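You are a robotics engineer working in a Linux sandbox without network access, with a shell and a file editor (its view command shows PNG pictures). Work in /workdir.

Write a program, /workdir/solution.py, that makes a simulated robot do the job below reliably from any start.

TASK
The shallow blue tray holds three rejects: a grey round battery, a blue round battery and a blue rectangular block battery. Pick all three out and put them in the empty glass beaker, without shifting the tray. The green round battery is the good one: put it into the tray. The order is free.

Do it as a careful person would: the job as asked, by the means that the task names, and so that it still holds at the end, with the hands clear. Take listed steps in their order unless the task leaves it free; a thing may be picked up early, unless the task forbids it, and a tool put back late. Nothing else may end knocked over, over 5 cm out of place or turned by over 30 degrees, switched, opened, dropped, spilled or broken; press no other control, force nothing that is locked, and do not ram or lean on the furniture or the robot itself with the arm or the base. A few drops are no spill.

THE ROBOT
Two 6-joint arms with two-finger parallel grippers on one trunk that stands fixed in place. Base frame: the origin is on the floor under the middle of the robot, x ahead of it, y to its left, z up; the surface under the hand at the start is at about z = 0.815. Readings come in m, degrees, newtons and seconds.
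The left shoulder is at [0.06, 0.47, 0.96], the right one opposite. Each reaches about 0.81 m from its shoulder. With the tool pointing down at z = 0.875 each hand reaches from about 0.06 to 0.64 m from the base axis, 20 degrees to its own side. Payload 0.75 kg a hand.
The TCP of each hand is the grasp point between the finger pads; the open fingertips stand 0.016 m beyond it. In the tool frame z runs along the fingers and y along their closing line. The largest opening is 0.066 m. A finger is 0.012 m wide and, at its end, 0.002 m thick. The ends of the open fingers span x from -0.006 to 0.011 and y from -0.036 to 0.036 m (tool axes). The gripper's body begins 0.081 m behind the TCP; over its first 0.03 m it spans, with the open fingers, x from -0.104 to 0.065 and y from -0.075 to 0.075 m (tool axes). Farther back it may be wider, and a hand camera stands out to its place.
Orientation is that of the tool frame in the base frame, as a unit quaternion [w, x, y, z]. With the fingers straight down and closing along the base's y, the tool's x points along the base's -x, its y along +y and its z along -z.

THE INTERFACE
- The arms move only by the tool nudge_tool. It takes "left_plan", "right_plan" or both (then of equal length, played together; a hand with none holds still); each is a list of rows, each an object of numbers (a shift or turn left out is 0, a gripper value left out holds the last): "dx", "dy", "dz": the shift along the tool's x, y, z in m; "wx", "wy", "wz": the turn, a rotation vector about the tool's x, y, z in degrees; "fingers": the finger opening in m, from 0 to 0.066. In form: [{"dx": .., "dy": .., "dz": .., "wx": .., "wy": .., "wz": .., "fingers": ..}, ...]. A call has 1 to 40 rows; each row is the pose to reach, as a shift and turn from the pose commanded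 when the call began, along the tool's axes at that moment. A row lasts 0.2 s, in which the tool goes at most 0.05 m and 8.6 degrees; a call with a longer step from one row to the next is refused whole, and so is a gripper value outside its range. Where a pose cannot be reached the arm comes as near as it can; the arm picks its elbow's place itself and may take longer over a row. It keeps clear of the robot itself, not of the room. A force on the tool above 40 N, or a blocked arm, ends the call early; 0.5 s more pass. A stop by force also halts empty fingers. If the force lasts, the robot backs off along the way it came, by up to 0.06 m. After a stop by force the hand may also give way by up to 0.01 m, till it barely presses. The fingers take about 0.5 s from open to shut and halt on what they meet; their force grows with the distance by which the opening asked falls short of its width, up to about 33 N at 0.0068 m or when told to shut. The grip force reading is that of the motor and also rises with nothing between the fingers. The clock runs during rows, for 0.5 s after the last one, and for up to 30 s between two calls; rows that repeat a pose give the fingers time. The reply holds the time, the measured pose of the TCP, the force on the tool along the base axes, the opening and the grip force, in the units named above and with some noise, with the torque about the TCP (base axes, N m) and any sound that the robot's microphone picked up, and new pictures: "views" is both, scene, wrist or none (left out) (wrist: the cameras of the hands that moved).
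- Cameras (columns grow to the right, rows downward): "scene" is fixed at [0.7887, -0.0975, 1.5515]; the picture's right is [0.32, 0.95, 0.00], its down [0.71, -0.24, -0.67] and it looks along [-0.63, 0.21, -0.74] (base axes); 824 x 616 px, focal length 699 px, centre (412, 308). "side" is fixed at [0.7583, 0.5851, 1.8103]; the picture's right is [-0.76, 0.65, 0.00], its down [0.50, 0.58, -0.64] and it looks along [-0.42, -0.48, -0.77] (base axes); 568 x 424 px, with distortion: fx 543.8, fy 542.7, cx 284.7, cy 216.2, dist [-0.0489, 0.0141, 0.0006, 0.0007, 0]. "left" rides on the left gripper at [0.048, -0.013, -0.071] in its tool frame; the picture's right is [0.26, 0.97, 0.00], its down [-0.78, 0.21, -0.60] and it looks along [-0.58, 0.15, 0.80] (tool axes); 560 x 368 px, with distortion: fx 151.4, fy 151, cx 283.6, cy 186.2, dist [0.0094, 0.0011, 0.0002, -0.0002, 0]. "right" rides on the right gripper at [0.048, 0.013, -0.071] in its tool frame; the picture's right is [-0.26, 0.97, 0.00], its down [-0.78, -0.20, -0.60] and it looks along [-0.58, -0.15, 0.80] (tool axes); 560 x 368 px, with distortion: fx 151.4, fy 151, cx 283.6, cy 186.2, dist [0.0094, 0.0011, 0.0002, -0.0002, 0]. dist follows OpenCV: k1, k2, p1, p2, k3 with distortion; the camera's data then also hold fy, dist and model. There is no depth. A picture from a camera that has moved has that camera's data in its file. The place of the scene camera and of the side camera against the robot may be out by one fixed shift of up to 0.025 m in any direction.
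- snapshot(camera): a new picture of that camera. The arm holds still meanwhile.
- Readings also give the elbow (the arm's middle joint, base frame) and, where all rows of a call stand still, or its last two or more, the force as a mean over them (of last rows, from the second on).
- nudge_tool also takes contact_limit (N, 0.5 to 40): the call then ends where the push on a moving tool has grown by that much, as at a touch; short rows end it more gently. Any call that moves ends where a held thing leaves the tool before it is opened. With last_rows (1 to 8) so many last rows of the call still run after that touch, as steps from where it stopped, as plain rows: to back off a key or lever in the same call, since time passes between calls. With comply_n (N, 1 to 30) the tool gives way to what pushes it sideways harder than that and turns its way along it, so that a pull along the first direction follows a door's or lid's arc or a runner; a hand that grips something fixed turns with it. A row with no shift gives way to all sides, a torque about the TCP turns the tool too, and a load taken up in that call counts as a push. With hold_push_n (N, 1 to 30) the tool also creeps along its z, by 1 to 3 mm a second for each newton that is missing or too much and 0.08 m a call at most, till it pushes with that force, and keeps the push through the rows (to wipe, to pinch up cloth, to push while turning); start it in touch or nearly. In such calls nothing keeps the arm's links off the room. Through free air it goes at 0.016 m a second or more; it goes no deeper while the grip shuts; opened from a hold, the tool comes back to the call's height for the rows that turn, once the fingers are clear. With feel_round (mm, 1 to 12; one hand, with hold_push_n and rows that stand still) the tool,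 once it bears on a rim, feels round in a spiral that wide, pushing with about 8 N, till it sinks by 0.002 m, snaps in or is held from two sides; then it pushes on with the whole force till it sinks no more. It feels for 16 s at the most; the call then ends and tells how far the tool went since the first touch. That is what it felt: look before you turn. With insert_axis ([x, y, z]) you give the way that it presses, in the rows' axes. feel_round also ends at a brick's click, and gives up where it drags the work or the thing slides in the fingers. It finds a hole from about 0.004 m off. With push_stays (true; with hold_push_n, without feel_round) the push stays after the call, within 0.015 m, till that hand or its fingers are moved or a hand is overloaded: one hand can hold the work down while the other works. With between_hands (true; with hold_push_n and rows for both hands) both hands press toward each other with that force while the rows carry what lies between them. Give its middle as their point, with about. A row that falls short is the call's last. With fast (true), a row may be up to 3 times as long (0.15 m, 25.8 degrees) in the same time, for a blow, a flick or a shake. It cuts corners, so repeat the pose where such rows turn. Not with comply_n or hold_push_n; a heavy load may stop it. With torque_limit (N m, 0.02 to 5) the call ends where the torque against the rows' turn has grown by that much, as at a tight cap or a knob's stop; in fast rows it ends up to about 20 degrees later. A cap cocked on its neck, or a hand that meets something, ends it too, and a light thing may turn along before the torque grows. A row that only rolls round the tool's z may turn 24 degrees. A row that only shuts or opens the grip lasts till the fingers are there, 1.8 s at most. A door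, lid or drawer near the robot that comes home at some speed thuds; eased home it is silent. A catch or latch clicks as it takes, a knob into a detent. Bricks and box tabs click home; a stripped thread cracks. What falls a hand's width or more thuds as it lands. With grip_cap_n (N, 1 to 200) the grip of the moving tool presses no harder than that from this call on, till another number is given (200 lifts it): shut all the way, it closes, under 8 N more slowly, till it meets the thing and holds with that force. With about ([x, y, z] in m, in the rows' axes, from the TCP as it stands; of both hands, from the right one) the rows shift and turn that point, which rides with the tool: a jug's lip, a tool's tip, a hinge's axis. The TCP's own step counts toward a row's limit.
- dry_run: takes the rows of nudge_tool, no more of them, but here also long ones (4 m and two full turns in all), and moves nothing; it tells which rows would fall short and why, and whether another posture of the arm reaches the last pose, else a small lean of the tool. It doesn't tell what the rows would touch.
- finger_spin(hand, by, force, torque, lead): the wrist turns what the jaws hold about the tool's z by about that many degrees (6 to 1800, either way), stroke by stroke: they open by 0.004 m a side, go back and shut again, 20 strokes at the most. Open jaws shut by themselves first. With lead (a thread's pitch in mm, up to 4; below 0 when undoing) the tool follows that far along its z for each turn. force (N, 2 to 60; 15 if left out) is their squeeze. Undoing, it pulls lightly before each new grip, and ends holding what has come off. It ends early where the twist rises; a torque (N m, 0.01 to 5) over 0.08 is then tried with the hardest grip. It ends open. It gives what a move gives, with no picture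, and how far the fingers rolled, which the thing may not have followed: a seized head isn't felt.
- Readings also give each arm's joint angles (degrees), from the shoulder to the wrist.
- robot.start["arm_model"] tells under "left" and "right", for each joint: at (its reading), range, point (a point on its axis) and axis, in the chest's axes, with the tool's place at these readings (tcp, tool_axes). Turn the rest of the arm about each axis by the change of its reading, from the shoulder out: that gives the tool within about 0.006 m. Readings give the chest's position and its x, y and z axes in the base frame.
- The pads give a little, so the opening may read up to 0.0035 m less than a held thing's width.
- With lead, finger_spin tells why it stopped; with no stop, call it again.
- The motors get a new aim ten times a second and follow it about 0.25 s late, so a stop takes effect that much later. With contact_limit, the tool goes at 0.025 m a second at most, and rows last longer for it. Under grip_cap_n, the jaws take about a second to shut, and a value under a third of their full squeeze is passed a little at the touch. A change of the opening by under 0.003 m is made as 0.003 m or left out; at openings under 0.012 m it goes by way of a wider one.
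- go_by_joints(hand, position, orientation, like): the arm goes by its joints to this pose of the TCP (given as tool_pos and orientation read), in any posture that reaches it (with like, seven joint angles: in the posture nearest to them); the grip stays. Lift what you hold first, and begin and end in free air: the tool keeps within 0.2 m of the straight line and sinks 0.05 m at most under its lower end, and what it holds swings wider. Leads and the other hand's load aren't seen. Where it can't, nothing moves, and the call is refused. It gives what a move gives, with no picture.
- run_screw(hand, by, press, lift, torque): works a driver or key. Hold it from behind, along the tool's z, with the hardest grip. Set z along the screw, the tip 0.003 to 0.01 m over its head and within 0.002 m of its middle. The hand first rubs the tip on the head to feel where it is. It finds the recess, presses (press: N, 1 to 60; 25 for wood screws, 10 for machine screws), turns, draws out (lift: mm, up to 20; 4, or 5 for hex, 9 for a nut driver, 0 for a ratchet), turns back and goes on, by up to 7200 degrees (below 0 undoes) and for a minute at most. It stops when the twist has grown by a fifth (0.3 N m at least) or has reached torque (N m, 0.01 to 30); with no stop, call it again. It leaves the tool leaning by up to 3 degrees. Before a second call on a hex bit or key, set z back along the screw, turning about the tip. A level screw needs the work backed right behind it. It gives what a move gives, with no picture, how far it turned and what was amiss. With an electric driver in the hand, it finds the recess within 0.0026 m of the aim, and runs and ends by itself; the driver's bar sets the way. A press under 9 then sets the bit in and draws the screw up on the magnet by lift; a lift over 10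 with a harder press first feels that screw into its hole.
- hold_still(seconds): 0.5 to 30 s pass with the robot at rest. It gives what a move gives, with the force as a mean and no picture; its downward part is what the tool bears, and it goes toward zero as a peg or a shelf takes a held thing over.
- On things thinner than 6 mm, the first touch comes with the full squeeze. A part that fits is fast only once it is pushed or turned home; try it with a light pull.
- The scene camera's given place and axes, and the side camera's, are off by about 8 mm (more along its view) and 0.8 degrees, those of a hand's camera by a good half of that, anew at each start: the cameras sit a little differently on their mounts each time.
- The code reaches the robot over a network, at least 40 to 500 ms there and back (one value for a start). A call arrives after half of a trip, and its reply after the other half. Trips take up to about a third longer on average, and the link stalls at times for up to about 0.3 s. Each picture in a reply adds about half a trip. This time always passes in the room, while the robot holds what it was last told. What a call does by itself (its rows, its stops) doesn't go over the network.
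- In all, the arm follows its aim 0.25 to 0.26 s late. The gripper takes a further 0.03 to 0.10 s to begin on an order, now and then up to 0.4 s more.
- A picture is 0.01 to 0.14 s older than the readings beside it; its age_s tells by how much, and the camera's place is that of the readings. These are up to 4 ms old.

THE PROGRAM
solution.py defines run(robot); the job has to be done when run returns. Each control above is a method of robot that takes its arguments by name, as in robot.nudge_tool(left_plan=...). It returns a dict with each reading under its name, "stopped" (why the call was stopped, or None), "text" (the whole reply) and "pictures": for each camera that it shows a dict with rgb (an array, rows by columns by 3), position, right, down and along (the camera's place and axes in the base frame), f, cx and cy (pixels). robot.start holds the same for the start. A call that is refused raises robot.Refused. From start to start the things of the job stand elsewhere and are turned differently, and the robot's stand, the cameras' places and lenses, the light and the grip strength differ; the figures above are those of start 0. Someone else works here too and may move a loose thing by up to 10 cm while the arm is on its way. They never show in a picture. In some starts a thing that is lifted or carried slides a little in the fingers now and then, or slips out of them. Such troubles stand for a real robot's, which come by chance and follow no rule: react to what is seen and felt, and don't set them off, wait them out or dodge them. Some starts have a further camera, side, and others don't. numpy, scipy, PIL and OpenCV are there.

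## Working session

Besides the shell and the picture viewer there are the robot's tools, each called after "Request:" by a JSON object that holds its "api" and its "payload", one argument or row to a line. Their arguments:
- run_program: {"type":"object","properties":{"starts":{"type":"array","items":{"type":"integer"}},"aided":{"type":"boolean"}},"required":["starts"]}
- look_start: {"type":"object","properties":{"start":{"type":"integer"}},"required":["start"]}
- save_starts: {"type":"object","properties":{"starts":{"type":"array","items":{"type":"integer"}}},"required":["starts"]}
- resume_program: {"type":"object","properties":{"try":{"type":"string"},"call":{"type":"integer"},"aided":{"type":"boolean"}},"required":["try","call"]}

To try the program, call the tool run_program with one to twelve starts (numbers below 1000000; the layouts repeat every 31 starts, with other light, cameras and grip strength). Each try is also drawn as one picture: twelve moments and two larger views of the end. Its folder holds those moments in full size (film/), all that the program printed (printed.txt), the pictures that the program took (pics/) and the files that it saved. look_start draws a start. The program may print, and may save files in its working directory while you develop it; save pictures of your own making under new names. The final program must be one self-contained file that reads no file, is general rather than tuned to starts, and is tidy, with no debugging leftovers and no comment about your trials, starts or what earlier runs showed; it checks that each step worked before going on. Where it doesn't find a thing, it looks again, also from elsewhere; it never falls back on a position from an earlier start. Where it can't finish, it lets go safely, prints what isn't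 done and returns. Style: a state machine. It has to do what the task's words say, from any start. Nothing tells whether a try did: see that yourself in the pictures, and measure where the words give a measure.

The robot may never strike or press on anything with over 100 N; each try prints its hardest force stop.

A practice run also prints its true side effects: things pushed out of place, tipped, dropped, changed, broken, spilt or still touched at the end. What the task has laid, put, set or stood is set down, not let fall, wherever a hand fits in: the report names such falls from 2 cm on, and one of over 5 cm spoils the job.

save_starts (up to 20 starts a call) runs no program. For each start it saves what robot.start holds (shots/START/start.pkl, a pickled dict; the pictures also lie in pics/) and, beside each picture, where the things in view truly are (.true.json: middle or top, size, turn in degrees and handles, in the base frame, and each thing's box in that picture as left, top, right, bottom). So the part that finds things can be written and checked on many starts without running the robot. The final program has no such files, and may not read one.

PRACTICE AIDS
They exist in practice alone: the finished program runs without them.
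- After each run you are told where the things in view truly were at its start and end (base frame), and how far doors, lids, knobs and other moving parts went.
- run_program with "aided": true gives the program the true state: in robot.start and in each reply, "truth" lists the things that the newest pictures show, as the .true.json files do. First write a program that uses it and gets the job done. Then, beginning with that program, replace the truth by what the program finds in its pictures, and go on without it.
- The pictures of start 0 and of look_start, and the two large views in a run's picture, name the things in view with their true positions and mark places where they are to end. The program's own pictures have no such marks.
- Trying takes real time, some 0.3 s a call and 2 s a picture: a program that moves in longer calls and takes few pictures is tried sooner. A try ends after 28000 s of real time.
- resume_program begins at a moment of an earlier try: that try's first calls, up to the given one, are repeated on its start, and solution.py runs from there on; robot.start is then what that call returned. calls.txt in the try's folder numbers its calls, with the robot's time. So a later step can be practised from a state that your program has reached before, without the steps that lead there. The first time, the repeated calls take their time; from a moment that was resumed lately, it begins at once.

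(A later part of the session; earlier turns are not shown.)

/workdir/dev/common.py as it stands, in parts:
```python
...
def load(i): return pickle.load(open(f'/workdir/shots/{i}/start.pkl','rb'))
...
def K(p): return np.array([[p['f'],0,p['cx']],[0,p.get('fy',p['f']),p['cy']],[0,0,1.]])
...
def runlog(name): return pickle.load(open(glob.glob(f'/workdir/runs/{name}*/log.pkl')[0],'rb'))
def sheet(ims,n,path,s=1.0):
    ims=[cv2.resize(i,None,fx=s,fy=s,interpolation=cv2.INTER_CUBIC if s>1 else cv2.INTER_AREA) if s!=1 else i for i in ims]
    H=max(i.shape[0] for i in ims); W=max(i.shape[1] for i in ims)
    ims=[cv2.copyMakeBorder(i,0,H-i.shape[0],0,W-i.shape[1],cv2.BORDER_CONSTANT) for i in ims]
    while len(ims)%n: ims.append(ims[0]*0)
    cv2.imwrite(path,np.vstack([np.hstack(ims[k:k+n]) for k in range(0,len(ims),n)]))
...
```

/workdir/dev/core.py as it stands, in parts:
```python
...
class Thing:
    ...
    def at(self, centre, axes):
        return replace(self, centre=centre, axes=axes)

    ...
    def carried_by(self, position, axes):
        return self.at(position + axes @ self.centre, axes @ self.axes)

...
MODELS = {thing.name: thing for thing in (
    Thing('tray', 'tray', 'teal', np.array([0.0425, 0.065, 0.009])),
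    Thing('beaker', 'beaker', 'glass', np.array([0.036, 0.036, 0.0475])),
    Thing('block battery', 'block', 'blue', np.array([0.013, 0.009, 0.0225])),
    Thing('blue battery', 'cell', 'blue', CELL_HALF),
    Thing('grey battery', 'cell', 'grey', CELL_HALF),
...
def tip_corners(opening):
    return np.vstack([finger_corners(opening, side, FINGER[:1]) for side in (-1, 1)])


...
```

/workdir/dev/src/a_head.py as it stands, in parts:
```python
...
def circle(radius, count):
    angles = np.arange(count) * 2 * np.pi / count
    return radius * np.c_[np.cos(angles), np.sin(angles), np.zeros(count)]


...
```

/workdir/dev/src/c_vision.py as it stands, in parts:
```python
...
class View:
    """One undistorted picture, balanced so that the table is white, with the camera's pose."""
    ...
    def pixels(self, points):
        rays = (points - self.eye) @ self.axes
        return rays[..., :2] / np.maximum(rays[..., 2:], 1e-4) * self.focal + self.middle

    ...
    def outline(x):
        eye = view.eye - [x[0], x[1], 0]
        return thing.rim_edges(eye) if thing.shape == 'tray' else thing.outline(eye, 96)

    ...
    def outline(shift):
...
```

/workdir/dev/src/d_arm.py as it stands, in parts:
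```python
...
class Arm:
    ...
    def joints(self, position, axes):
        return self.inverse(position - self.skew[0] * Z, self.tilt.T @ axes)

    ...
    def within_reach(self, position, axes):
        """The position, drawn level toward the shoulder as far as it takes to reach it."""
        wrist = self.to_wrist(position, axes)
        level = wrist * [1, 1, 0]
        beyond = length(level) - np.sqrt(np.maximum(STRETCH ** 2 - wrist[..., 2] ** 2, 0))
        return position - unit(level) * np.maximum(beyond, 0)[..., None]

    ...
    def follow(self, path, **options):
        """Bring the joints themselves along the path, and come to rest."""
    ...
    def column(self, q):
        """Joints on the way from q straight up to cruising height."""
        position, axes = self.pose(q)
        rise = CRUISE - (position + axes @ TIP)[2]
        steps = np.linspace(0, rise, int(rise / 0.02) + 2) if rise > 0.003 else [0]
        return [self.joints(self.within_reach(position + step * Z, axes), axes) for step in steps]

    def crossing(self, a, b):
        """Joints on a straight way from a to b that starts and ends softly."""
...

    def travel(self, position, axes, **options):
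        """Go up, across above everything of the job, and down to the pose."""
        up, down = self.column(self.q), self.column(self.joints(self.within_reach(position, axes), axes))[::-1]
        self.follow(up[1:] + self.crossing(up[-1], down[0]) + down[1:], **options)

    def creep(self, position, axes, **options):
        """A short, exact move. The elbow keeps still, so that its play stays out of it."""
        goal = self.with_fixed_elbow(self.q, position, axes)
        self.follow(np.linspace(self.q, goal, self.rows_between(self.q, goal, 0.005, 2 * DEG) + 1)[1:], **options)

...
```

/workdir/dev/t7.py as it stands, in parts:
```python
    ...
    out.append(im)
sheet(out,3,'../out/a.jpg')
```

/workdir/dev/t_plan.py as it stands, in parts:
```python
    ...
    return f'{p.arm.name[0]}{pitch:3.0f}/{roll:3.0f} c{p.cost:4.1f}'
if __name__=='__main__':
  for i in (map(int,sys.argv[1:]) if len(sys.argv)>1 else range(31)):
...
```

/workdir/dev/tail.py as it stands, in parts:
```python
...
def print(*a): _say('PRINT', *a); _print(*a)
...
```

```bash
cd /workdir/dev; cat src/e_plan.py; cat tail.py
```

```text
# ---------------------------------------------------------------- choosing poses

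BODY = (((-0.039, -0.075, -0.112), (0.030, 0.075, -0.076)),
        ((0.030, -0.026, -0.100), (0.066, 0.026, -0.072)),
        ((-0.105, -0.027, -0.145), (-0.039, 0.027, -0.100)),
        ((-0.030, -0.030, -0.230), (0.030, 0.030, -0.112)))
TRAY_CLEARANCE = 0.0022
DEEPEST_PINCH = 0.020


@dataclass
class Plan:
    arm: Arm
    position: np.ndarray
    axes: np.ndarray
    opening: float
    cost: float


def tool_axes(heading, pitch, roll):
    """Tool down and closing across the heading, its tip swung along the heading, then rolled about it."""
    return about(Z, heading) @ about(X, roll) @ about(Y, -pitch) @ DOWN


def box_skin(low, high):
    ticks = [np.linspace(a, b, int((b - a) / 0.02) + 2) for a, b in zip(low, high)]
    points = combinations(*ticks)
    return points[(np.isclose(points, low) | np.isclose(points, high)).any(1)]


BODY_POINTS = np.vstack([box_skin(*box) for box in BODY])


def finger_points(opening):
    heights = 0.016 - np.array([0, 3, 6, 10, 14, 18, 22, 27, 33, 40, 48, 57, 66, 82]) / 1000
    table = np.array(FINGER)[::-1]
    sections = np.array([np.interp(heights, table[:, 0], column) for column in table.T]).T
    return np.vstack([finger_corners(opening, side, sections) for side in (-1, 1)])


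def tip_corners(opening):
    return np.vstack([finger_corners(opening, side, FINGER[:1]) for side in (-1, 1)])


def lowest(points, axes):
    """How high above the TCP the lowest of these points of the tool is."""
    return (axes[..., 2, :] @ points.T).min(-1)


def crowding(gap, wanted):
    """A cost for a gap narrower than wanted; infinite where hardly any is left."""
    return np.where(gap < 0.25 * wanted, np.inf, 10 * np.maximum(1 - gap / wanted, 0) ** 2)


def best_plan(arm, positions, axes, costs, opening, things, held=None, into=None):
    """The cheapest pose that the arm can come down to from cruising height without touching the things."""
    costs = costs + arm.strain(positions, axes)
    order = np.argsort(costs)[:np.isfinite(costs).sum()]
    slim = finger_points(opening)
    if held is not None:
        slim = np.vstack([slim, held.world(held.corners())])
    points = np.vstack([slim, BODY_POINTS])
    best = None
    for first in range(0, len(order), 32):
        batch = order[first:first + 32]
        if best is not None and costs[batch[0]] >= best.cost:
            break
        turned = points @ axes[batch].transpose(0, 2, 1)
        cloud = np.stack([arm.within_reach(positions[batch] + rise * Z, axes[batch])[:, None] + turned
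                          for rise in (0, 0.04, 0.08)], 1)
        total = costs[batch] + crowding(cloud[:, 0, len(slim):, 2].min(1) - TABLE, 0.05)
        for thing in things:
            if thing.shape == 'beaker' and thing is not into:
                total += crowding(thing.distance(cloud).min((1, 2)), 0.025)
            elif length(thing.centre - positions[batch[0]]) < 0.2:
                wanted = 0.009 if thing is into else 0.004
                total += crowding(thing.distance(cloud[:, 0]).min(1), wanted)
        k = total.argmin()
        if total[k] < (np.inf if best is None else best.cost):
            best = Plan(arm, positions[batch[k]], axes[batch[k]], opening, total[k])
    return best


def pinches(battery):
    """Headings along which the battery can be pinched, each with its width."""
    if battery.shape == 'cell':
        across = [(np.cross(Z, battery.axes[:, 0]), battery.half[1])]
    else:
        across = [(axis, half) for axis, half in zip(battery.axes.T, battery.half) if abs(axis[2]) < 0.5 and half < 0.015]
    return [(np.arctan2(-side * axis[0], side * axis[1]), 2 * half) for axis, half in across for side in (1, -1)]


def grasp_position(battery, axes, opening):
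    """Where the TCP goes so that the pads meet the battery's middle, or its upper part if it is tall."""
    in_tray = battery.bottom > TABLE + TRAY_FLOOR / 2
    low = max(battery.bottom + TRAY_CLEARANCE * in_tray, battery.top - DEEPEST_PINCH)
    height = low - lowest(tip_corners(opening), axes)
    tip = axes @ TIP
    back = (max(battery.centre[2], low + 0.008 * (battery.shape == 'block')) - height - tip[..., 2]) / axes[..., 2, 2]
    position = battery.centre - tip - axes[..., 2] * back[..., None]
    position[..., 2] = height
    return position


def plan_grasp(arm, battery, pitch, things):
    round_one = battery.shape == 'cell'
    options = combinations(np.arange(-15, 16, 5), np.arange(-15, 16, 7.5))
    costs = np.sum((options / ([8, 10] if round_one else [5, 7])) ** 2, 1) + (pitch / (28 * DEG)) ** 2
    roll, twist = options.T * DEG
    plans = []
    for heading, width in pinches(battery):
        opening = width + (0.013 if round_one else 0.020)
        axes = tool_axes(heading + twist, pitch, roll)
        plans.append(best_plan(arm, grasp_position(battery, axes, opening), axes, costs + 50 * width, opening, things))
    return cheapest(plans)


def cheapest(plans):
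    return min(filter(None, plans), key=lambda plan: plan.cost, default=None)


def as_held(battery, position, axes):
    """The battery in the tool frame once the fingers, closing at that pose, have squared and centred it."""
    held = battery.seen_from(position, axes)
    if held.shape == 'cell':
        along = unit(held.axes[:, 0] * [1, 0, 1])
        squared = np.array([along, Y, np.cross(along, Y)]).T
    else:
        across = held.axes[:, np.abs(held.axes[1]).argmax()]
        squared = turn(np.cross(across * np.sign(across[1]), Y)) @ held.axes
    return held.at(held.centre * [1, 0, 1], squared)


def width_of(held):
    return 2 * np.abs(held.axes[1]) @ held.half


def plan_drop(arm, held, beaker, things):
    """A pose that holds the battery as deep in the beaker as there is room for."""
    heading, pitch, roll, depth = combinations(np.arange(0, 360, 20) * DEG, np.arange(-40, 41, 10) * DEG,
                                               np.arange(-30, 31, 10) * DEG, [0.028, 0.022, 0.016, 0.010, 0.004]).T
    axes = tool_axes(heading, pitch, roll)
    positions = np.r_[beaker.centre[:2], beaker.top] - depth[:, None] * Z - axes @ held.centre
    turned = arm.joints(positions, axes)[:, 5] - arm.q[5]
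    costs = ((pitch / (35 * DEG)) ** 2 + (roll / (20 * DEG)) ** 2 + ((0.028 - depth) / 0.014) ** 2
             + (turned / (150 * DEG)) ** 2)
    return best_plan(arm, positions, axes, costs, width_of(held) + 0.006, things, held, beaker)


def set_down_position(held, axes, spot):
    """Where the TCP goes so that battery and fingertips end just above the spot."""
    points = np.vstack([tip_corners(width_of(held) + 0.006), held.world(held.corners())])
    position = spot - axes @ held.centre
    position[..., 2] = spot[..., 2] + TRAY_CLEARANCE - lowest(points, axes)
    return position


def plan_set_down(arm, held, spots, spot_costs, things, into=None):
    """A pose that lays the battery level on one of the spots."""
    along = held.axes[:, 0] if held.shape == 'cell' else held.axes[:, np.abs(held.axes[0]).argmax()]
    heading, slant, roll, index = combinations(np.arange(0, 360, 15) * DEG, np.array([-8, 0, 8]) * DEG,
                                               np.arange(-16, 17, 8) * DEG, range(len(spots))).T
    index = index.astype(int)
    axes = tool_axes(heading, np.arctan(-along[2] / along[0]) + slant, roll)
    costs = (slant / (5 * DEG)) ** 2 + (roll / (10 * DEG)) ** 2 + spot_costs[index]
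    return best_plan(arm, set_down_position(held, axes, spots[index]), axes, costs, width_of(held) + 0.006,
                     things, held, into)


def others(world, name):
    return [thing for thing in world.values() if thing.name != name]


def plan_delivery(arm, held, world):
    things = others(world, held.name)
    if held.name != GOOD:
        return plan_drop(arm, held, world['beaker'], things)
    tray = world['tray']
    spots = combinations([-0.008, 0, 0.008], [-0.03, -0.015, 0, 0.015, 0.03], [TRAY_FLOOR - tray.half[2]])
    return plan_set_down(arm, held, tray.world(spots), (length(spots[:, :2]) / 0.03) ** 2, things, tray)


def plan_move(arms, battery, world, deliver=plan_delivery):
    """The best grasp of the battery from which it can also be delivered; its cost covers both."""
    things = others(world, battery.name)
    grasps = [plan_grasp(arm, battery, pitch, things) for arm in arms for pitch in np.arange(-48, 49, 6) * DEG]
    best = None
    for grasp in sorted(filter(None, grasps), key=lambda plan: plan.cost):
        if best is not None and grasp.cost >= best.cost:
            break
        delivery = deliver(grasp.arm, as_held(battery, grasp.position, grasp.axes), world)
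        if delivery is not None:
            best = cheapest([best, replace(grasp, cost=grasp.cost + delivery.cost)])
    return best


def plan_look(arms, point, distance):
    """A pose, at cruising height or above, with the point in the free part of the hand's picture."""
    heading, pitch, roll = combinations(np.arange(-90, 91, 15) * DEG, np.arange(-20, 61, 10) * DEG,
                                        np.arange(-20, 21, 10) * DEG).T
    axes = tool_axes(heading, pitch, roll)
    sight = axes @ unit(np.array([-0.1, 0, 1]))
    eyes = point - sight * np.maximum(distance, (CRUISE + 0.09 - point[2]) / -sight[:, 2])[:, None]
    costs = (np.arccos(-sight[:, 2]) / (20 * DEG)) ** 2 + (roll / (20 * DEG)) ** 2
    return cheapest(best_plan(arm, eyes - axes @ arm.mount[0], axes, costs + 0.3 * arm.parked, MAX_OPENING, [])
                    for arm in arms)




# ======== dev logging (not in the final program)
import pickle as _pk, time as _tm, traceback as _tb
_LOG, _TXT = [], []
class _Spy:
    def __init__(s, r): s._r = r; s.start = r.start; s.Refused = r.Refused; _LOG.append(('start', r.start, None)); s.t = 0
    def __getattr__(s, n):
        f = getattr(s._r, n)
        def call(**k):
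            r = f(**k); s.t = r.get('t', s.t); _LOG.append((n, r, {a: b for a, b in k.items() if not a.endswith('plan')})); return r
        return call
def _say(*a): _TXT.append(f'[{len(_LOG)-1}] ' + ' '.join(map(str, a)))
def _mm(v): return np.round(np.asarray(v) * 1000, 1)
def _wrap(owner, name, after):
    f = getattr(owner, name) if not isinstance(owner, dict) else owner[name]
    def g(*a, **k):
        r = f(*a, **k); after(r, *a, **k); return r
    if isinstance(owner, dict): owner[name] = g
    else: setattr(owner, name, g)
def _yaw(t): return round(float(np.degrees(np.arctan2(t.axes[1, 0], t.axes[0, 0]))), 1)
def _truth(name):
    for _, r, _k in _LOG[::-1]:
        t = r.get('truth')
        if t:
            t = t.get('things', t) if isinstance(t, dict) else t
            return [x for x in t if 'centre' in x and name in x['name']]
    return []
for _s in State:
    if _s is not State.DONE:
        _wrap(Job, _s.name.lower(), lambda r, j, _s=_s: _say('==', _s.name, '->', r.name, j.arm.name, j.battery, 't', round(j.robot.t), 'w', j.arm.opening,
              '' if _s.name not in ('CHOOSE', 'CARRY') or not j.plan else f'cost {j.plan.cost:.1f} lean {np.degrees(np.arccos(-j.plan.axes[2,2])):.0f} roll {np.degrees(np.arcsin(j.plan.axes[2,1])):.0f}',
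              '' if _s.name not in ('GRASP', 'RELEASE', 'VERIFY') else [(x['name'][:7], x['centre']) for n in ('tray', 'beaker') for x in _truth(n)]))
_wrap(globals(), 'refine', lambda r, v, t, sp: _say('  refine', t.name, _mm(r[0].centre), _yaw(r[0]), 'moved', _mm(r[0].centre - t.centre)[:2], 'skew', np.round(r[1] * [1000, 57.3, 57.3], 1), 'share', round(r[2], 2)))
_wrap(Job, 'accept', lambda r, j, v, t, sc, l: _say('  accept', t.name, round(float(sc), 2), r, 'armskew', np.round(j.arm.skew * [1000, 57.3, 57.3], 1)))
_wrap(globals(), 'refit_held', lambda r, v, h, p, a: _say('  held', 'NONE' if r is None else (_mm(r.centre).tolist(), 'was', _mm(h.centre).tolist(), 'turn', round(float(np.degrees(turn_vector(r.axes @ h.axes.T)[1])), 1))))
_wrap(globals(), 'calibrate_mount', lambda r, p, h: _say('  mount', h, _mm(r[0] - nominal_mount(h)[0]), round(r[2], 2)))
_wrap(Arm, 'creep', lambda r, a, p, ax, **k: _say('  creep miss', _mm(a.pose()[0] + a.pose()[1] @ TIP - p - ax @ TIP), 'lean', round(float(np.degrees(length(turn_vector(ax.T @ a.pose()[1])))), 1), 'lag', np.round((a.aim - a.q) / DEG, 2), a.rising))
_wrap(Arm, 'travel', lambda r, a, p, ax, **k: _say('  travel', a.name, _mm(p).round(), 'miss', _mm(a.pose()[0] - p), 'lag', np.round((a.aim - a.q) / DEG, 2), a.rising))
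_wrap(Arm, 'lift_off', lambda r, a: _say('  lift lag', np.round((a.aim - a.q) / DEG, 2)))
_LOOKS = []
_wrap(Job, 'view', lambda r, j: _LOOKS.append((len(_LOG) - 1, j.arm.name, j.arm.mount, j.arm.skew.copy(), j.arm.pose(), j.arm.opening,
      {n: (t.centre, t.axes) for n, t in j.world.items()}, None if j.arm.held is None else (j.arm.held.name, j.arm.held.centre, j.arm.held.axes))))
_print = print
def print(*a): _say('PRINT', *a); _print(*a)
_run = run
def run(robot):
    np.set_printoptions(suppress=True, linewidth=200)
    spy = _Spy(robot)
    try: _run(spy)
    except Exception: print(_tb.format_exc())
    _print('t', round(spy.t), 'calls', len(_LOG))
    open('trace.txt', 'w').write('\n'.join(_TXT) + '\n'); _pk.dump(_LOG, open('log.pkl', 'wb')); _pk.dump(_LOOKS, open('looks.pkl', 'wb'))
```

```bash
cd /workdir/dev; cat src/f_job.py; cat common.py; ls ../runs/008_start16 ../runs/008_start16/pics ../runs/008_start16/film
```

```text
# ---------------------------------------------------------------- the job

HOVER = 0.06
MOST_SETBACKS = 14
SWEEP = combinations([0.42, 0.28, 0.58], [0.0, -0.26, 0.24], [TABLE])

# How far the hand's height and tilt may be off when it first looks at a shape, and on a further look close by.
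FIRST_LOOK = {'tray': (0.008, 3 * DEG, 3 * DEG), 'beaker': (0.005, 0.5 * DEG, 0.5 * DEG),
              'cell': (0.001, 0, 0), 'block': (0.001, 0, 0)}
FURTHER_LOOK = {'tray': (0.0005, 0.2 * DEG, 0.2 * DEG), 'beaker': (0.002, 0.2 * DEG, 0.2 * DEG),
                'cell': (0.0005, 0, 0), 'block': (0.0005, 0, 0)}
LEAST_SCORE = {'tray': 0.25, 'beaker': 0.25, 'cell': 0.35, 'block': 0.35}


class State(Enum):
    PREPARE = auto()
    SURVEY = auto()
    CHOOSE = auto()
    APPROACH = auto()
    GRASP = auto()
    CARRY = auto()
    RELEASE = auto()
    VERIFY = auto()
    RECOVER = auto()
    FINISH = auto()
    DONE = auto()


class Job:
    """Each state is a method that does its step, checks it and returns the next state."""

    def __init__(self, robot):
        self.robot = robot
        self.arms = [Arm(robot, 'left'), Arm(robot, 'right')]
        self.world = {}
        self.to_do = [*REJECTS, GOOD]
        self.given_up = {}
        self.overviews = []
        self.battery = None
        self.place = None
        self.plan = None
        self.setbacks = 0

    def run(self):
        state = State.PREPARE
        while state is not State.DONE:
            try:
                state = getattr(self, state.name.lower())()
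            except (Interrupted, self.robot.Refused) as trouble:
                state = self.setback(f'{state.name.lower()} was cut short: {trouble}', State.RECOVER)
        for name in self.to_do:
            self.given_up[name] = 'too many setbacks'
        for name, reason in self.given_up.items():
            print(f'Not done: the {name} is not in its place ({reason}).')
        if not self.given_up:
            print('Done: the three rejects are in the beaker and the green battery is in the tray.')

    def setback(self, what, state):
        print(f'Setback: {what}')
        self.setbacks += 1
        if self.setbacks > MOST_SETBACKS + 3:
            return State.DONE
        return State.FINISH if self.setbacks > MOST_SETBACKS and state is not State.RECOVER else state

    def give_up(self, name, reason):
        self.to_do.remove(name)
        self.given_up[name] = reason

    @property
    def due(self):
        """The batteries whose turn it is: the rejects first, so that the good one finds room in the tray."""
        return [name for name in self.to_do if name != GOOD] or self.to_do[:]

    # ------------------------------------------------------------ states

    def prepare(self):
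        for arm in self.arms:
            self.arm = arm
            arm.regain()
            arm.travel(arm.rest_place, DOWN, fingers=MAX_OPENING)
            pictures = [self.robot.start['pictures'][arm.name], arm.picture()]
            eye, axes, share = calibrate_mount(pictures, arm.name)
            if share < 0.7:
                arm.travel(arm.rest_place + [0.05, -0.3 * arm.base[1], -0.07], about(Y, 15 * DEG) @ DOWN)
                eye, axes, share = calibrate_mount(pictures + [arm.picture()], arm.name)
            arm.mount = eye, axes
            arm.park()
        return State.SURVEY

    def survey(self):
        """Find whatever is needed next and has no known place."""
        for arm in self.arms:
            arm.park()
        cameras = [name for name in self.robot.start['pictures'] if name not in ('left', 'right')]
        self.overviews = [fixed_view(self.robot.snapshot(camera=name)['pictures'][name]) for name in cameras]
        for name in ('tray', 'beaker'):
            if name not in self.world and not self.seek(name):
                if self.arm.held is None:
                    for battery in self.due:
                        self.give_up(battery, f'the {name} was not found')
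                return State.FINISH
        for view in self.overviews:
            align(view, self.world['tray'])
        if self.arm.held is not None:
            return State.CARRY
        for name in self.due:
            if name not in self.world and not self.seek(name):
                if name != GOOD and self.lies_in_beaker(name):
                    self.to_do.remove(name)
                else:
                    self.give_up(name, 'it was not found')
        return State.CHOOSE

    def choose(self):
        if GOOD in self.to_do and GOOD in self.world and self.in_tray(self.world[GOOD]):
            self.to_do.remove(GOOD)
        if not self.to_do:
            return State.FINISH
        if any(name not in self.world for name in ('tray', 'beaker', *self.due)):
            return State.SURVEY
        for deliver in (plan_delivery, self.plan_relay):
            for name in self.due:
                self.plan = plan_move(self.arms, self.world[name], self.world, deliver)
                if self.plan is not None:
                    self.battery = name
                    self.use(self.plan.arm)
                    return State.APPROACH
        for name in self.due:
            self.give_up(name, 'no hand can get at it')
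        return State.CHOOSE

    def approach(self):
        """Hover over the battery and see whether the planned grasp still suits it."""
        arm, plan, expected = self.arm, self.plan, self.world[self.battery]
        arm.travel(plan.position + HOVER * Z, plan.axes, fingers=plan.opening, views='wrist')
        if not self.sight_battery(FIRST_LOOK, 0.02):
            return self.lost(self.battery)
        battery = self.world[self.battery]
        axes = about(Z, yaw_change(expected, battery))[None] @ plan.axes
        self.plan = best_plan(arm, grasp_position(battery, axes, plan.opening), axes, 0, plan.opening,
                              others(self.world, battery.name))
        if self.plan is None:
            return self.setback(f'the {battery.name} needs another grasp', State.CHOOSE)
        return State.GRASP if self.hovers_over(self.plan) else State.APPROACH

    def grasp(self):
        arm, opening = self.arm, self.plan.opening

        def target(axes):
            return grasp_position(self.world[self.battery], axes, opening)

        if not self.close_in(target, lambda: self.sight_battery(FURTHER_LOOK, 0.004), (0.028, 0.012)):
            arm.lift_off()
            return self.lost(self.battery)
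        held = as_held(self.world[self.battery], *arm.pose())
        arm.set_fingers(0, rows=7)
        if not grips(arm, held):
            arm.set_fingers(opening)
            arm.lift_off()
            del self.world[self.battery]
            return self.setback(f'the fingers missed the {self.battery}', State.SURVEY)
        arm.held = held
        del self.world[self.battery]
        arm.lift_off()
        return State.CARRY

    def carry(self):
        """Bring the battery over its place and see whether the planned release still suits."""
        arm = self.arm
        self.place = 'tray' if self.battery == GOOD else 'beaker'
        self.plan = plan_delivery(arm, arm.held, self.world)
        if self.plan is None:
            self.place, self.plan = None, self.plan_relay(arm, arm.held, self.world)
            if self.plan is None:
                return State.FINISH
        plan, held, place = self.plan, arm.held, self.world.get(self.place)
        arm.travel(plan.position + self.hover_height() * Z, plan.axes, views='wrist')
        if not grips(arm, held):
            return self.setback(f'the {self.battery} has slipped out', State.RECOVER)
        if not self.sight_place(FIRST_LOOK, 0.025):
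            return self.lost(self.place)
        if place is not None:
            shift = self.world[self.place].centre - place.centre
            self.plan = replace(plan, position=plan.position + shift + plan.axes @ (held.centre - arm.held.centre))
        turned = length(turn_vector(held.axes.T @ arm.held.axes))
        return State.RELEASE if turned < 12 * DEG and self.hovers_over(self.plan) else State.CARRY

    def release(self):
        arm, plan = self.arm, self.plan
        spot = plan.position + plan.axes @ arm.held.centre
        if self.place is not None:
            spot = self.world[self.place].local(spot)

        def target(axes):
            middle = spot if self.place is None else self.world[self.place].world(spot)
            if self.place == 'beaker':
                return middle - axes @ arm.held.centre
            return set_down_position(arm.held, axes, np.r_[middle[:2], surface_under(middle, self.world.get('tray'))])

        rises = (self.hover_height() - 0.025,) if self.place == 'beaker' else (0.03,)
        if not self.close_in(target, lambda: self.sight_place(FURTHER_LOOK, 0.008), rises):
            arm.lift_off()
            return self.lost(self.place)
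        if not grips(arm, arm.held):
            return self.setback(f'the {self.battery} has slipped out', State.RECOVER)
        laid, arm.held = arm.held.carried_by(*arm.pose()), None
        arm.set_fingers(plan.opening)
        arm.lift_off()
        if self.place != 'beaker':
            self.world[self.battery] = standing(laid, self.world.get('tray'))
        return State.VERIFY

    def verify(self):
        """See from above that the battery is where it was let go."""
        if self.place == 'beaker':
            if not self.lies_in_beaker(self.battery):
                return self.setback(f'the {self.battery} does not show in the beaker', State.SURVEY)
            self.to_do.remove(self.battery)
        else:
            laid = self.world.pop(self.battery)
            self.look_for(self.place or self.battery, laid.centre)
        return State.CHOOSE

    def recover(self):
        arm = self.arm
        arm.regain()
        arm.parked = False
        if arm.held is not None and not grips(arm, arm.held):
            arm.held = None
        self.world.clear()
        return State.FINISH if self.setbacks > MOST_SETBACKS else State.SURVEY

    def finish(self):
        """Lay down anything still held and take both hands away."""
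        arm = self.arm
        if arm.held is not None:
            plan = self.plan_relay(arm, arm.held, self.world)
            if plan is not None:
                arm.travel(plan.position + 0.03 * Z, plan.axes)
                arm.creep(plan.position, plan.axes)
                arm.held = None
                arm.set_fingers(plan.opening)
                arm.lift_off()
        for arm in self.arms:
            arm.park()
        return State.DONE

    # ------------------------------------------------------------ moving

    def use(self, arm):
        for other in self.arms:
            if other is not arm:
                other.park()
        self.arm = arm

    def hover_height(self):
        """How far above the release pose the hand and its load are well clear of their place."""
        if self.place != 'beaker':
            return HOVER
        held = self.arm.held
        points = np.vstack([tip_corners(self.plan.opening), held.world(held.corners())])
        return self.world['beaker'].top + 0.035 - self.plan.position[2] - lowest(points, self.plan.axes)

    def hovers_over(self, plan):
        position, axes = self.arm.pose()
        wanted = self.arm.within_reach(np.r_[plan.position[:2], position[2]], plan.axes)
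        if length(wanted - position) < 0.014 and length(turn_vector(axes.T @ plan.axes)) < 9 * DEG:
            return True
        self.setbacks += 0.25
        return self.setbacks > MOST_SETBACKS

    def close_in(self, target, sight, rises):
        """Come down to target(axes), looking again at each of the rises above it; False if sight is lost."""
        arm, axes = self.arm, self.plan.axes
        for rise in rises:
            arm.creep(target(axes) + rise * Z, axes, views='wrist')
            if not sight():
                return False
        for rise in (0.004, 0.001, 0, 0, 0):
            position, axes = arm.pose()
            miss = target(axes) - position
            if abs(miss[2]) < 0.0007 and length(miss) < 0.0018:
                break
            if not 0 < -miss[2] < rise:
                arm.creep(target(axes) + rise * Z, axes)
        return True

    def plan_relay(self, arm, held, world):
        """Lay the battery on bare table where both hands can reach it."""
        spots = combinations(np.arange(0.28, 0.53, 0.04), np.arange(-0.2, 0.21, 0.04), [TABLE])
        spots = spots[np.any([is_bare(view, spots) for view in self.overviews], axis=0)]
        costs = (np.max([length(spots - each.base) for each in self.arms], axis=0) / 0.2) ** 2
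        order = np.argsort(costs)[:12]
        return plan_set_down(arm, held, spots[order], costs[order], others(world, held.name)) if len(spots) else None

    # ------------------------------------------------------------ looking

    def lost(self, name):
        del self.world[name]
        return self.setback(f'the {name} is no longer where it was', State.SURVEY)

    def in_tray(self, thing):
        return 'tray' in self.world and self.world['tray'].side_distance(thing.centre) < -TRAY_WALL

    def view(self):
        """The working hand's view, without what its fingers and its load hide."""
        arm, view = self.arm, self.arm.look()
        if arm.held is not None:
            arm.held = refit_held(view, arm.held, *arm.pose()) or arm.held
            load = arm.held.carried_by(*arm.pose())
            view.hide(load.world(load.corners()), 3)
        return view

    def accept(self, view, thing, score, looks):
        """Fit the thing exactly. If it fits, note its pose and what that tells about the hand's."""
        if score < LEAST_SCORE[thing.shape]:
            return False
        battery = thing.shape in ('cell', 'block')
        fitted, skew, share = refine(view, thing, np.zeros(3) if battery and self.in_tray(thing) else looks[thing.shape])
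        if share < (0.35 if battery else 0.55):
            return False
        self.arm.adjust(view, skew)
        if thing.shape == 'tray' and 'tray' in self.world:
            old = self.world['tray']
            spin = about(Z, yaw_change(old, fitted))
            for name, item in self.world.items():
                if name in (*REJECTS, GOOD) and self.in_tray(item):
                    self.world[name] = item.at(fitted.centre + spin @ (item.centre - old.centre), spin @ item.axes)
        if thing.shape == 'cell' and looks is FIRST_LOOK:
            fitted = facing_its_cap(view, fitted)
        self.world[thing.name] = standing(fitted, self.world.get('tray')) if battery else fitted
        return True

    def sight(self, view, name, looks, radius):
        """Update a thing that should be within radius of its noted place; False if it is not there."""
        thing = self.world[name]
        if name == 'tray' and looks is FURTHER_LOOK:
            return self.accept(view, thing, 1, looks)
        return self.accept(view, *relocate(view, thing, radius), looks)

    def sight_battery(self, looks, radius):
        view = self.view()
        if self.in_tray(self.world[self.battery]):
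            if not self.sight(view, 'tray', looks, radius) and looks is FIRST_LOOK:
                return False
            radius = min(radius, 0.01)
        return self.sight(view, self.battery, looks, radius)

    def sight_place(self, looks, radius):
        view = self.view()
        return self.place is None or self.sight(view, self.place, looks, radius)

    def look_at(self, point):
        """The view of a hand from above the point; None if no hand gets there."""
        plan = plan_look(self.arms if self.arm.held is None else [self.arm], point, 0.2)
        if plan is None:
            return None
        self.use(plan.arm)
        opening = {} if self.arm.held is not None else {'fingers': MAX_OPENING}
        self.arm.travel(plan.position, plan.axes, views='wrist', **opening)
        return self.view()

    def look_for(self, name, point):
        """Look from above the point for the thing, anywhere in the picture."""
        model = MODELS[name]
        view = self.look_at(np.r_[point[:2], TABLE + 2 * model.half[2]])
        if view is None:
            return False
        self.hide_known(view, name)
        for thing, score in candidates(view, model, self.world.get('tray'))[:2]:
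            if score > 0.4 and self.accept(view, thing, score, FIRST_LOOK):
                if name == 'tray':
                    self.list_tray(view)
                return True
        return False

    def hide_known(self, view, name):
        """Leave out the things that could be taken for the named battery."""
        if name in (*REJECTS, GOOD):
            for thing in others(self.world, name):
                if thing.shape != 'tray':
                    view.hide(thing.world(thing.corners()), 0)

    def list_tray(self, view):
        """Note the batteries that lie in the tray."""
        tray = self.world['tray']
        view.clear *= view.silhouette(tray.world(np.vstack([tray.corners(), tray.corners() + 0.03 * Z])))
        for name in self.to_do:
            if name != getattr(self.arm.held, 'name', None):
                thing, score = locate(view, MODELS[name], tray, [(tray.centre, 0.055)])[0]
                if score > 0.55 and self.in_tray(thing) and self.accept(view, thing, score, FIRST_LOOK):
                    view.hide(self.world[name].world(thing.corners()), 0)

    def seek(self, name):
        """Look for the thing where the fixed cameras suggest it, and then all over the work area."""
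        hints = []
        for view in self.overviews:
            clear = view.clear.copy()
            self.hide_known(view, name)
            hints += candidates(view, MODELS[name], self.world.get('tray'))[:3]
            view.clear = clear
        points = []
        for thing, score in sorted(hints, key=lambda hint: -hint[1]):
            if score > LEAST_SCORE[thing.shape] and all(length(thing.centre - point) > 0.06 for point in points):
                points.append(thing.centre)
        return any(self.look_for(name, point) for point in [*points[:3], *SWEEP])

    def lies_in_beaker(self, name):
        beaker = self.world['beaker']
        view = self.look_at(beaker.centre + beaker.half[2] * Z)
        if view is None or not self.sight(view, 'beaker', FIRST_LOOK, 0.05):
            del self.world['beaker']
            return False
        return shows_in_beaker(view, self.world['beaker'], MODELS[name].colour)


def grips(arm, held):
    return -0.0045 < arm.opening - width_of(held) < 0.004


def yaw_change(before, after):
    """The smallest turn about the vertical that lays one pose of a symmetric thing on the other."""
    k = np.abs(before.axes[2]).argmin() if before.shape == 'block' else 0
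    a, b = before.axes[:, k], after.axes[:, k]
    return (np.arctan2(np.cross(a, b)[2], a @ b) + np.pi / 2) % np.pi - np.pi / 2


def fixed_view(picture):
    axes = Rotation.from_matrix(np.array([picture['right'], picture['down'], picture['along']]).T).as_matrix()
    return View(picture, np.array(picture['position'], float), axes)


def align(view, tray):
    """Shift a fixed camera so that it sees the tray where the hand's camera does."""
    seen, score = relocate(view, tray, 0.06)
    if score > 0.3:
        view.eye = view.eye + tray.centre - seen.centre


def run(robot):
    Job(robot).run()
import pickle, json, glob, sys, numpy as np, cv2
from scipy.spatial.transform import Rotation as Rot
def load(i): return pickle.load(open(f'/workdir/shots/{i}/start.pkl','rb'))
def truth(i,c): return json.load(open(f'/workdir/shots/{i}/pics/000_{c}.true.json'))['things']
def q2R(q): return Rot.from_quat([q[1],q[2],q[3],q[0]]).as_matrix()
def camR(p): 
    R=np.array([p['right'],p['down'],p['along']],float).T
    u,_,vt=np.linalg.svd(R); return u@vt
def K(p): return np.array([[p['f'],0,p['cx']],[0,p.get('fy',p['f']),p['cy']],[0,0,1.]])
def proj(p,X,R=None,t=None):
    R=camR(p) if R is None else R; t=np.array(p['position']) if t is None else t
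    Xc=(np.asarray(X,float).reshape(-1,3)-t)@R
    return cv2.projectPoints(Xc,np.zeros(3),np.zeros(3),K(p),np.array(p.get('dist',np.zeros(5)),float))[0].reshape(-1,2)
def runlog(name): return pickle.load(open(glob.glob(f'/workdir/runs/{name}*/log.pkl')[0],'rb'))
def sheet(ims,n,path,s=1.0):
    ims=[cv2.resize(i,None,fx=s,fy=s,interpolation=cv2.INTER_CUBIC if s>1 else cv2.INTER_AREA) if s!=1 else i for i in ims]
    H=max(i.shape[0] for i in ims); W=max(i.shape[1] for i in ims)
    ims=[cv2.copyMakeBorder(i,0,H-i.shape[0],0,W-i.shape[1],cv2.BORDER_CONSTANT) for i in ims]
    while len(ims)%n: ims.append(ims[0]*0)
    cv2.imwrite(path,np.vstack([np.hstack(ims[k:k+n]) for k in range(0,len(ims),n)]))
def bgr(p,label=None):
    im=p['rgb'][:,:,::-1].copy()
    if label is not None: cv2.putText(im,str(label),(5,20),0,0.6,(0,255,255),2)
    return im
../runs/008_start16:
calls.txt
film
film.png
log.pkl
looks.pkl
pics
printed.txt
solution.py
trace.txt

../runs/008_start16/film:
00_0s.png
01_13s.png
02_21s.png
03_36s.png
04_47s.png
05_58s.png
06_70s.png
07_81s.png
08_96s.png
09_113s.png
10_134s.png
11_148s.png

../runs/008_start16/pics:
000_left.json
000_left.png
000_right.json
000_right.png
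000_scene.json
000_scene.png
000_side.json
000_side.png
003_left.json
003_left.png
009_right.json
009_right.png
011_scene.json
011_scene.png
012_side.json
012_side.png
013_left.json
013_left.png
015_left.json
015_left.png
017_left.json
017_left.png
019_left.json
019_left.png
020_left.json
020_left.png
032_left.json
032_left.png
034_left.json
034_left.png
040_left.json
040_left.png
043_scene.json
043_scene.png
044_side.json
044_side.png
045_right.json
045_right.png
047_right.json
047_right.png
050_left.json
050_left.png
052_left.json
052_left.png
055_right.json
055_right.png
058_left.json
058_left.png
059_left.json
059_left.png
062_right.json
062_right.png
065_left.json
065_left.png
```

```bash
cd /workdir/dev; cat > looks.py <<'E'
# draw the looks of a run with the fitted models: python looks.py RUN [idx ...]
import sys; from common import *; import core as C
def draw_look(log,L,scale=1.5):
    idx,hand,mount,skew,pose,opening,world,held=L
    r=log[idx][1]; p=r['pictures'][hand]
    pos,ax=pose
    v=C.View(p,pos+ax@mount[0],ax@mount[1],pos)
    im=cv2.undistort(p['rgb'],K(p),np.array(p['dist']))[:,:,::-1]
    im=cv2.resize(im,None,fx=scale,fy=scale,interpolation=cv2.INTER_CUBIC)
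    def dots(P,c):
        for u in v.pixels(P):
            u=(u+0.5)*scale-0.5
            if abs(u).max()<5000: cv2.circle(im,(int(u[0]*8),int(u[1]*8)),6,c,-1,cv2.LINE_AA,3)
    for n,(c,a) in world.items():
        t=C.MODELS[n].at(c,a); dots(t.outline(v.eye,40)[0],(0,255,255))
    if held:
        t=C.MODELS[held[0]].at(held[1],held[2]).carried_by(pos,ax); dots(t.outline(v.eye,40)[0],(255,0,255))
    dots(pos+C.tip_corners(opening)@ax.T,(0,0,255))
    cv2.putText(im,f'{idx} {hand}',(5,20),0,0.6,(0,255,255),2)
    return im
if __name__=='__main__':
    run=sys.argv[1]; log=runlog(run); LL=pickle.load(open(glob.glob(f'/workdir/runs/{run}*/looks.pkl')[0],'rb'))
    want=[int(a) for a in sys.argv[2:]]
    ims=[draw_look(log,L) for L in LL if not want or L[0] in want]
    sheet(ims,2 if len(ims)<=6 else 3,'../out/a.jpg',1 if len(ims)<=6 else 0.7)
E
python looks.py 008 13 15 24 25 30; python - <<'E'
from common import *
log=runlog('008')
for i in range(19,33):
    n,r,k=log[i]
    if 'left_tool_pos' in r: print(i,n,k,r['left_tool_pos'],r['left_grip_width'],r['left_grasp_force'],r['left_wrist_force'],[l for l in r['text'].split('\n') if 'ound' in l or 'heard' in l])
E
```

```text
19 nudge_tool {} [0.5037, 0.1366, 0.861] 0.0381 0.1 [-8.1, 7.6, -7.1] []
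20 nudge_tool {} [0.5028, 0.1381, 0.8614] 0.0381 0.0 [9.6, -7.2, -4.7] []
21 nudge_tool {'grip_cap_n': 18} [0.5026, 0.1384, 0.8623] 0.0166 15.4 [15.3, -10.5, -0.2] []
22 nudge_tool {} [0.5032, 0.138, 0.8655] 0.0166 15.9 [24.4, -18.0, -1.5] []
23 nudge_tool {} [0.5039, 0.1378, 0.8703] 0.0166 15.1 [17.2, -11.9, -3.3] []
24 nudge_tool {'views': 'wrist'} [0.2852, 0.1352, 0.9908] 0.0166 15.7 [2.9, -2.5, 7.1] []
25 nudge_tool {'views': 'wrist'} [0.2838, 0.1376, 0.9624] 0.0166 15.7 [-2.9, 3.1, 0.4] []
26 nudge_tool {} [0.2852, 0.136, 0.9102] 0.0166 16.0 [-1.8, 2.2, 4.0] []
27 nudge_tool {} [0.2857, 0.1357, 0.9057] 0.0166 15.4 [-6.1, 7.6, 1.7] []
28 nudge_tool {'grip_cap_n': 18} [0.2863, 0.1357, 0.9058] 0.0237 0.0 [-7.6, 9.3, 1.9] []
29 nudge_tool {} [0.2875, 0.1346, 0.9116] 0.0237 0.0 [1.8, -3.2, -6.2] []
30 nudge_tool {'views': 'wrist'} [0.3243, 0.1163, 1.0248] 0.0392 0.0 [-15.2, 17.6, -10.2] []
31 nudge_tool {} [0.2772, 0.4227, 1.0877] 0.0396 0.0 [11.1, -3.8, 5.3] []
```

View /workdir/out/a.jpg

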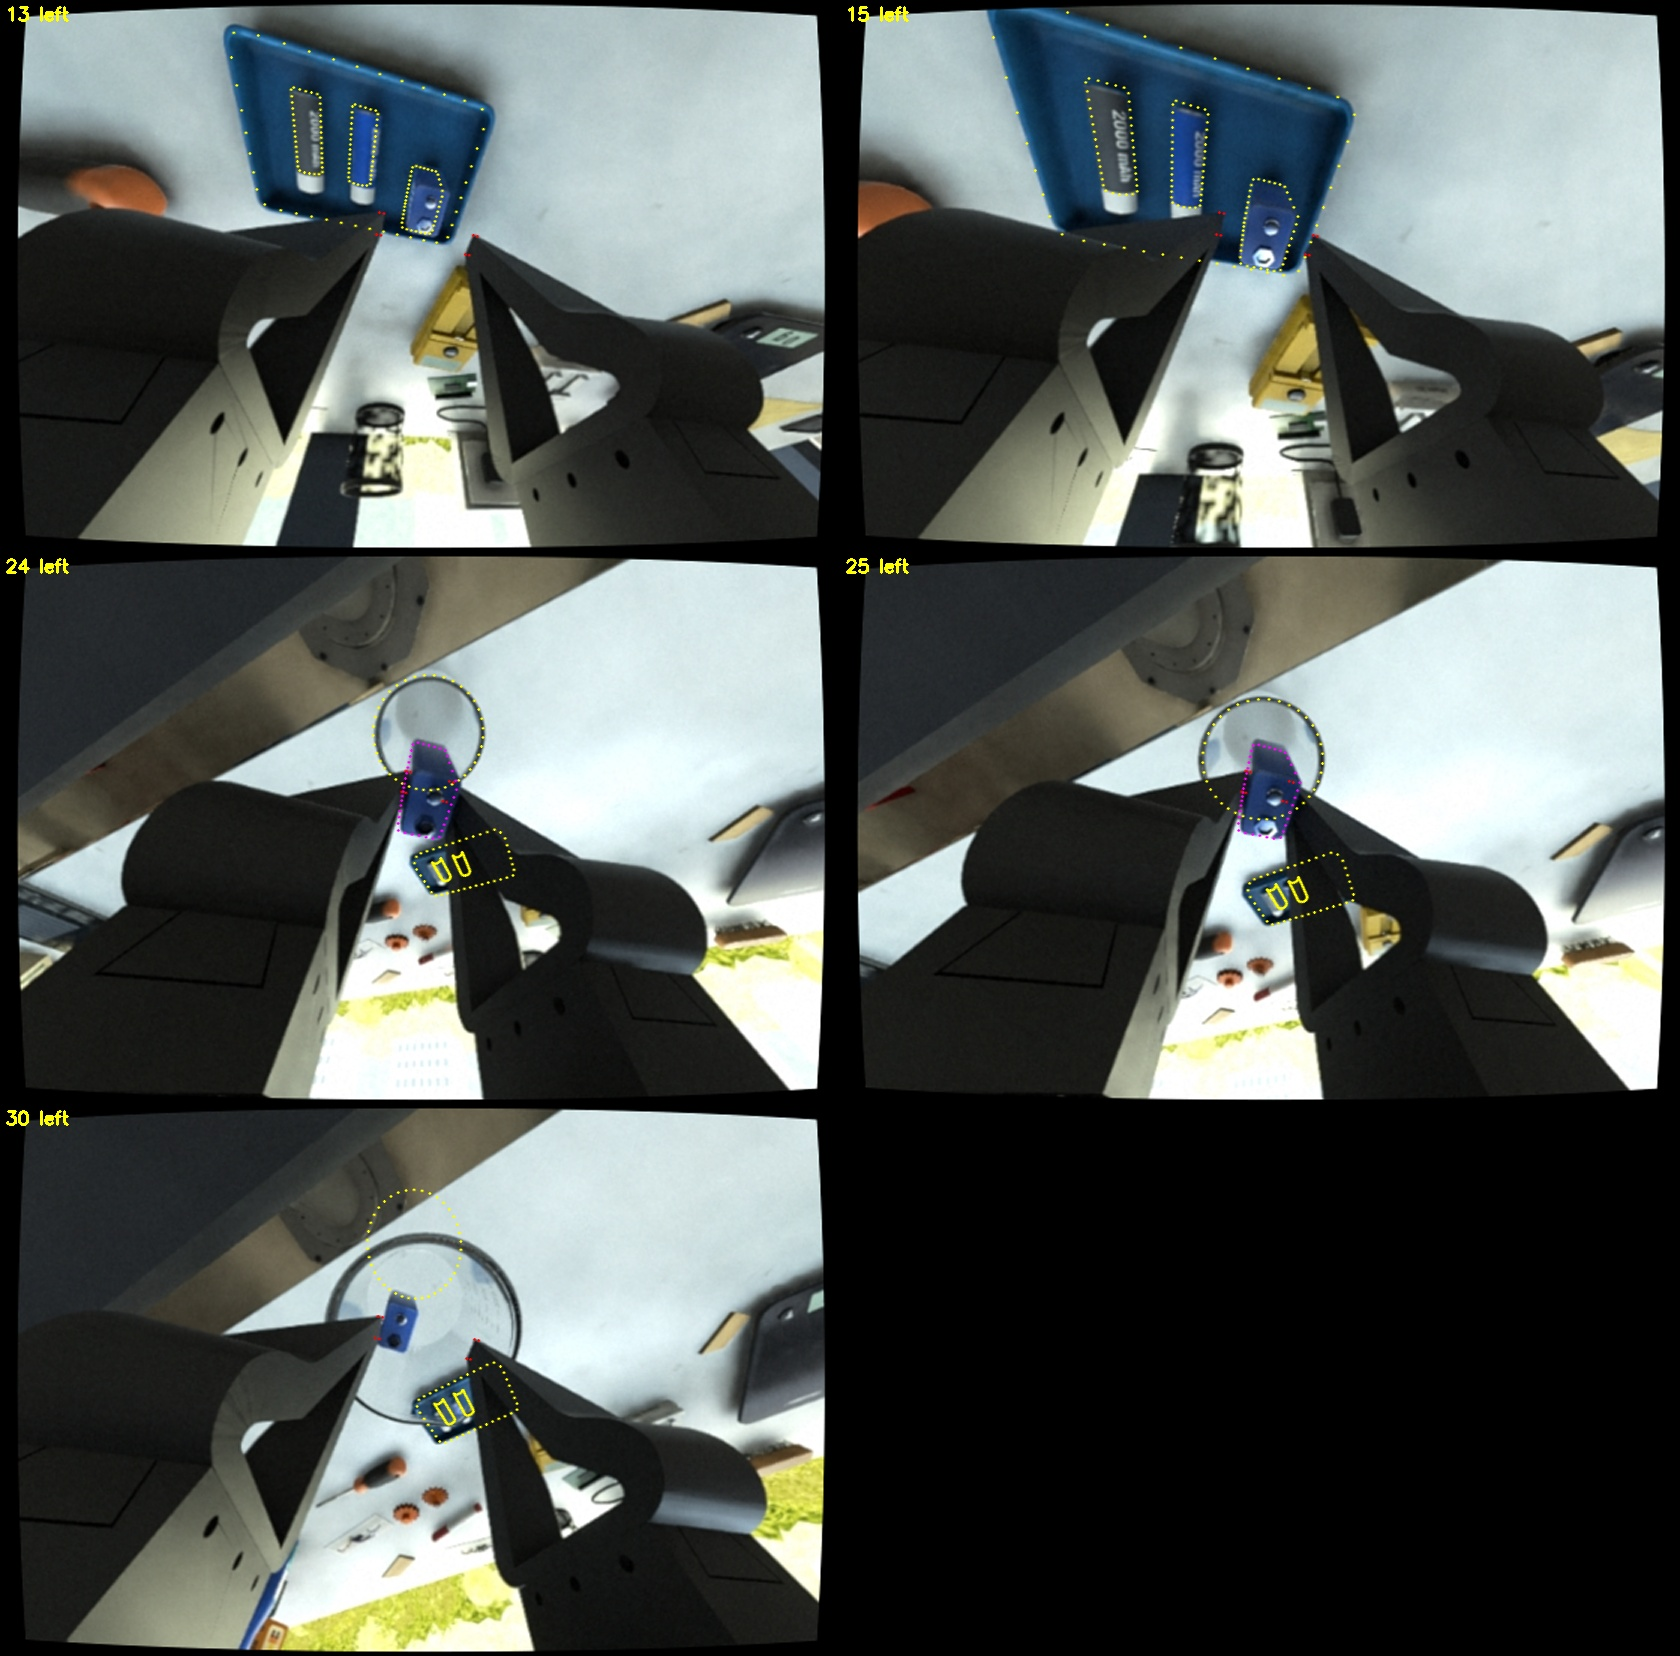

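```bash
cd /workdir/dev; python - <<'E'
import re
p='src/d_arm.py'; s=open(p).read()
old=s[s.index("    def travel(self"):s.index("    def creep(self")]
new='''    def travel(self, position, axes, **options):
        """Go up, across above everything of the job, and down to the pose. The fingers move only once they are up."""
        up, down = self.column(self.q), self.column(self.joints(self.within_reach(position, axes), axes))[::-1]
        if 'fingers' in options and len(up) > 1:
            self.follow(up[1:])
            up = [self.q]
        self.follow(up[1:] + self.crossing(up[-1], down[0]) + down[1:], **options)

'''
open(p,'w').write(s.replace(old,new))
E
python build.py tail.py; cat build.py
```

```text
import glob,sys
core=''.join(open(f).read() for f in sorted(glob.glob('/workdir/dev/src/*.py')))
core=core.rstrip('\n')+'\n'
open('/workdir/dev/core.py','w').write(core)
if len(sys.argv)>1:
    tail='' if sys.argv[1]=='final' else open('/workdir/dev/'+sys.argv[1]).read()
    open('/workdir/solution.py','w').write(core+tail)
```

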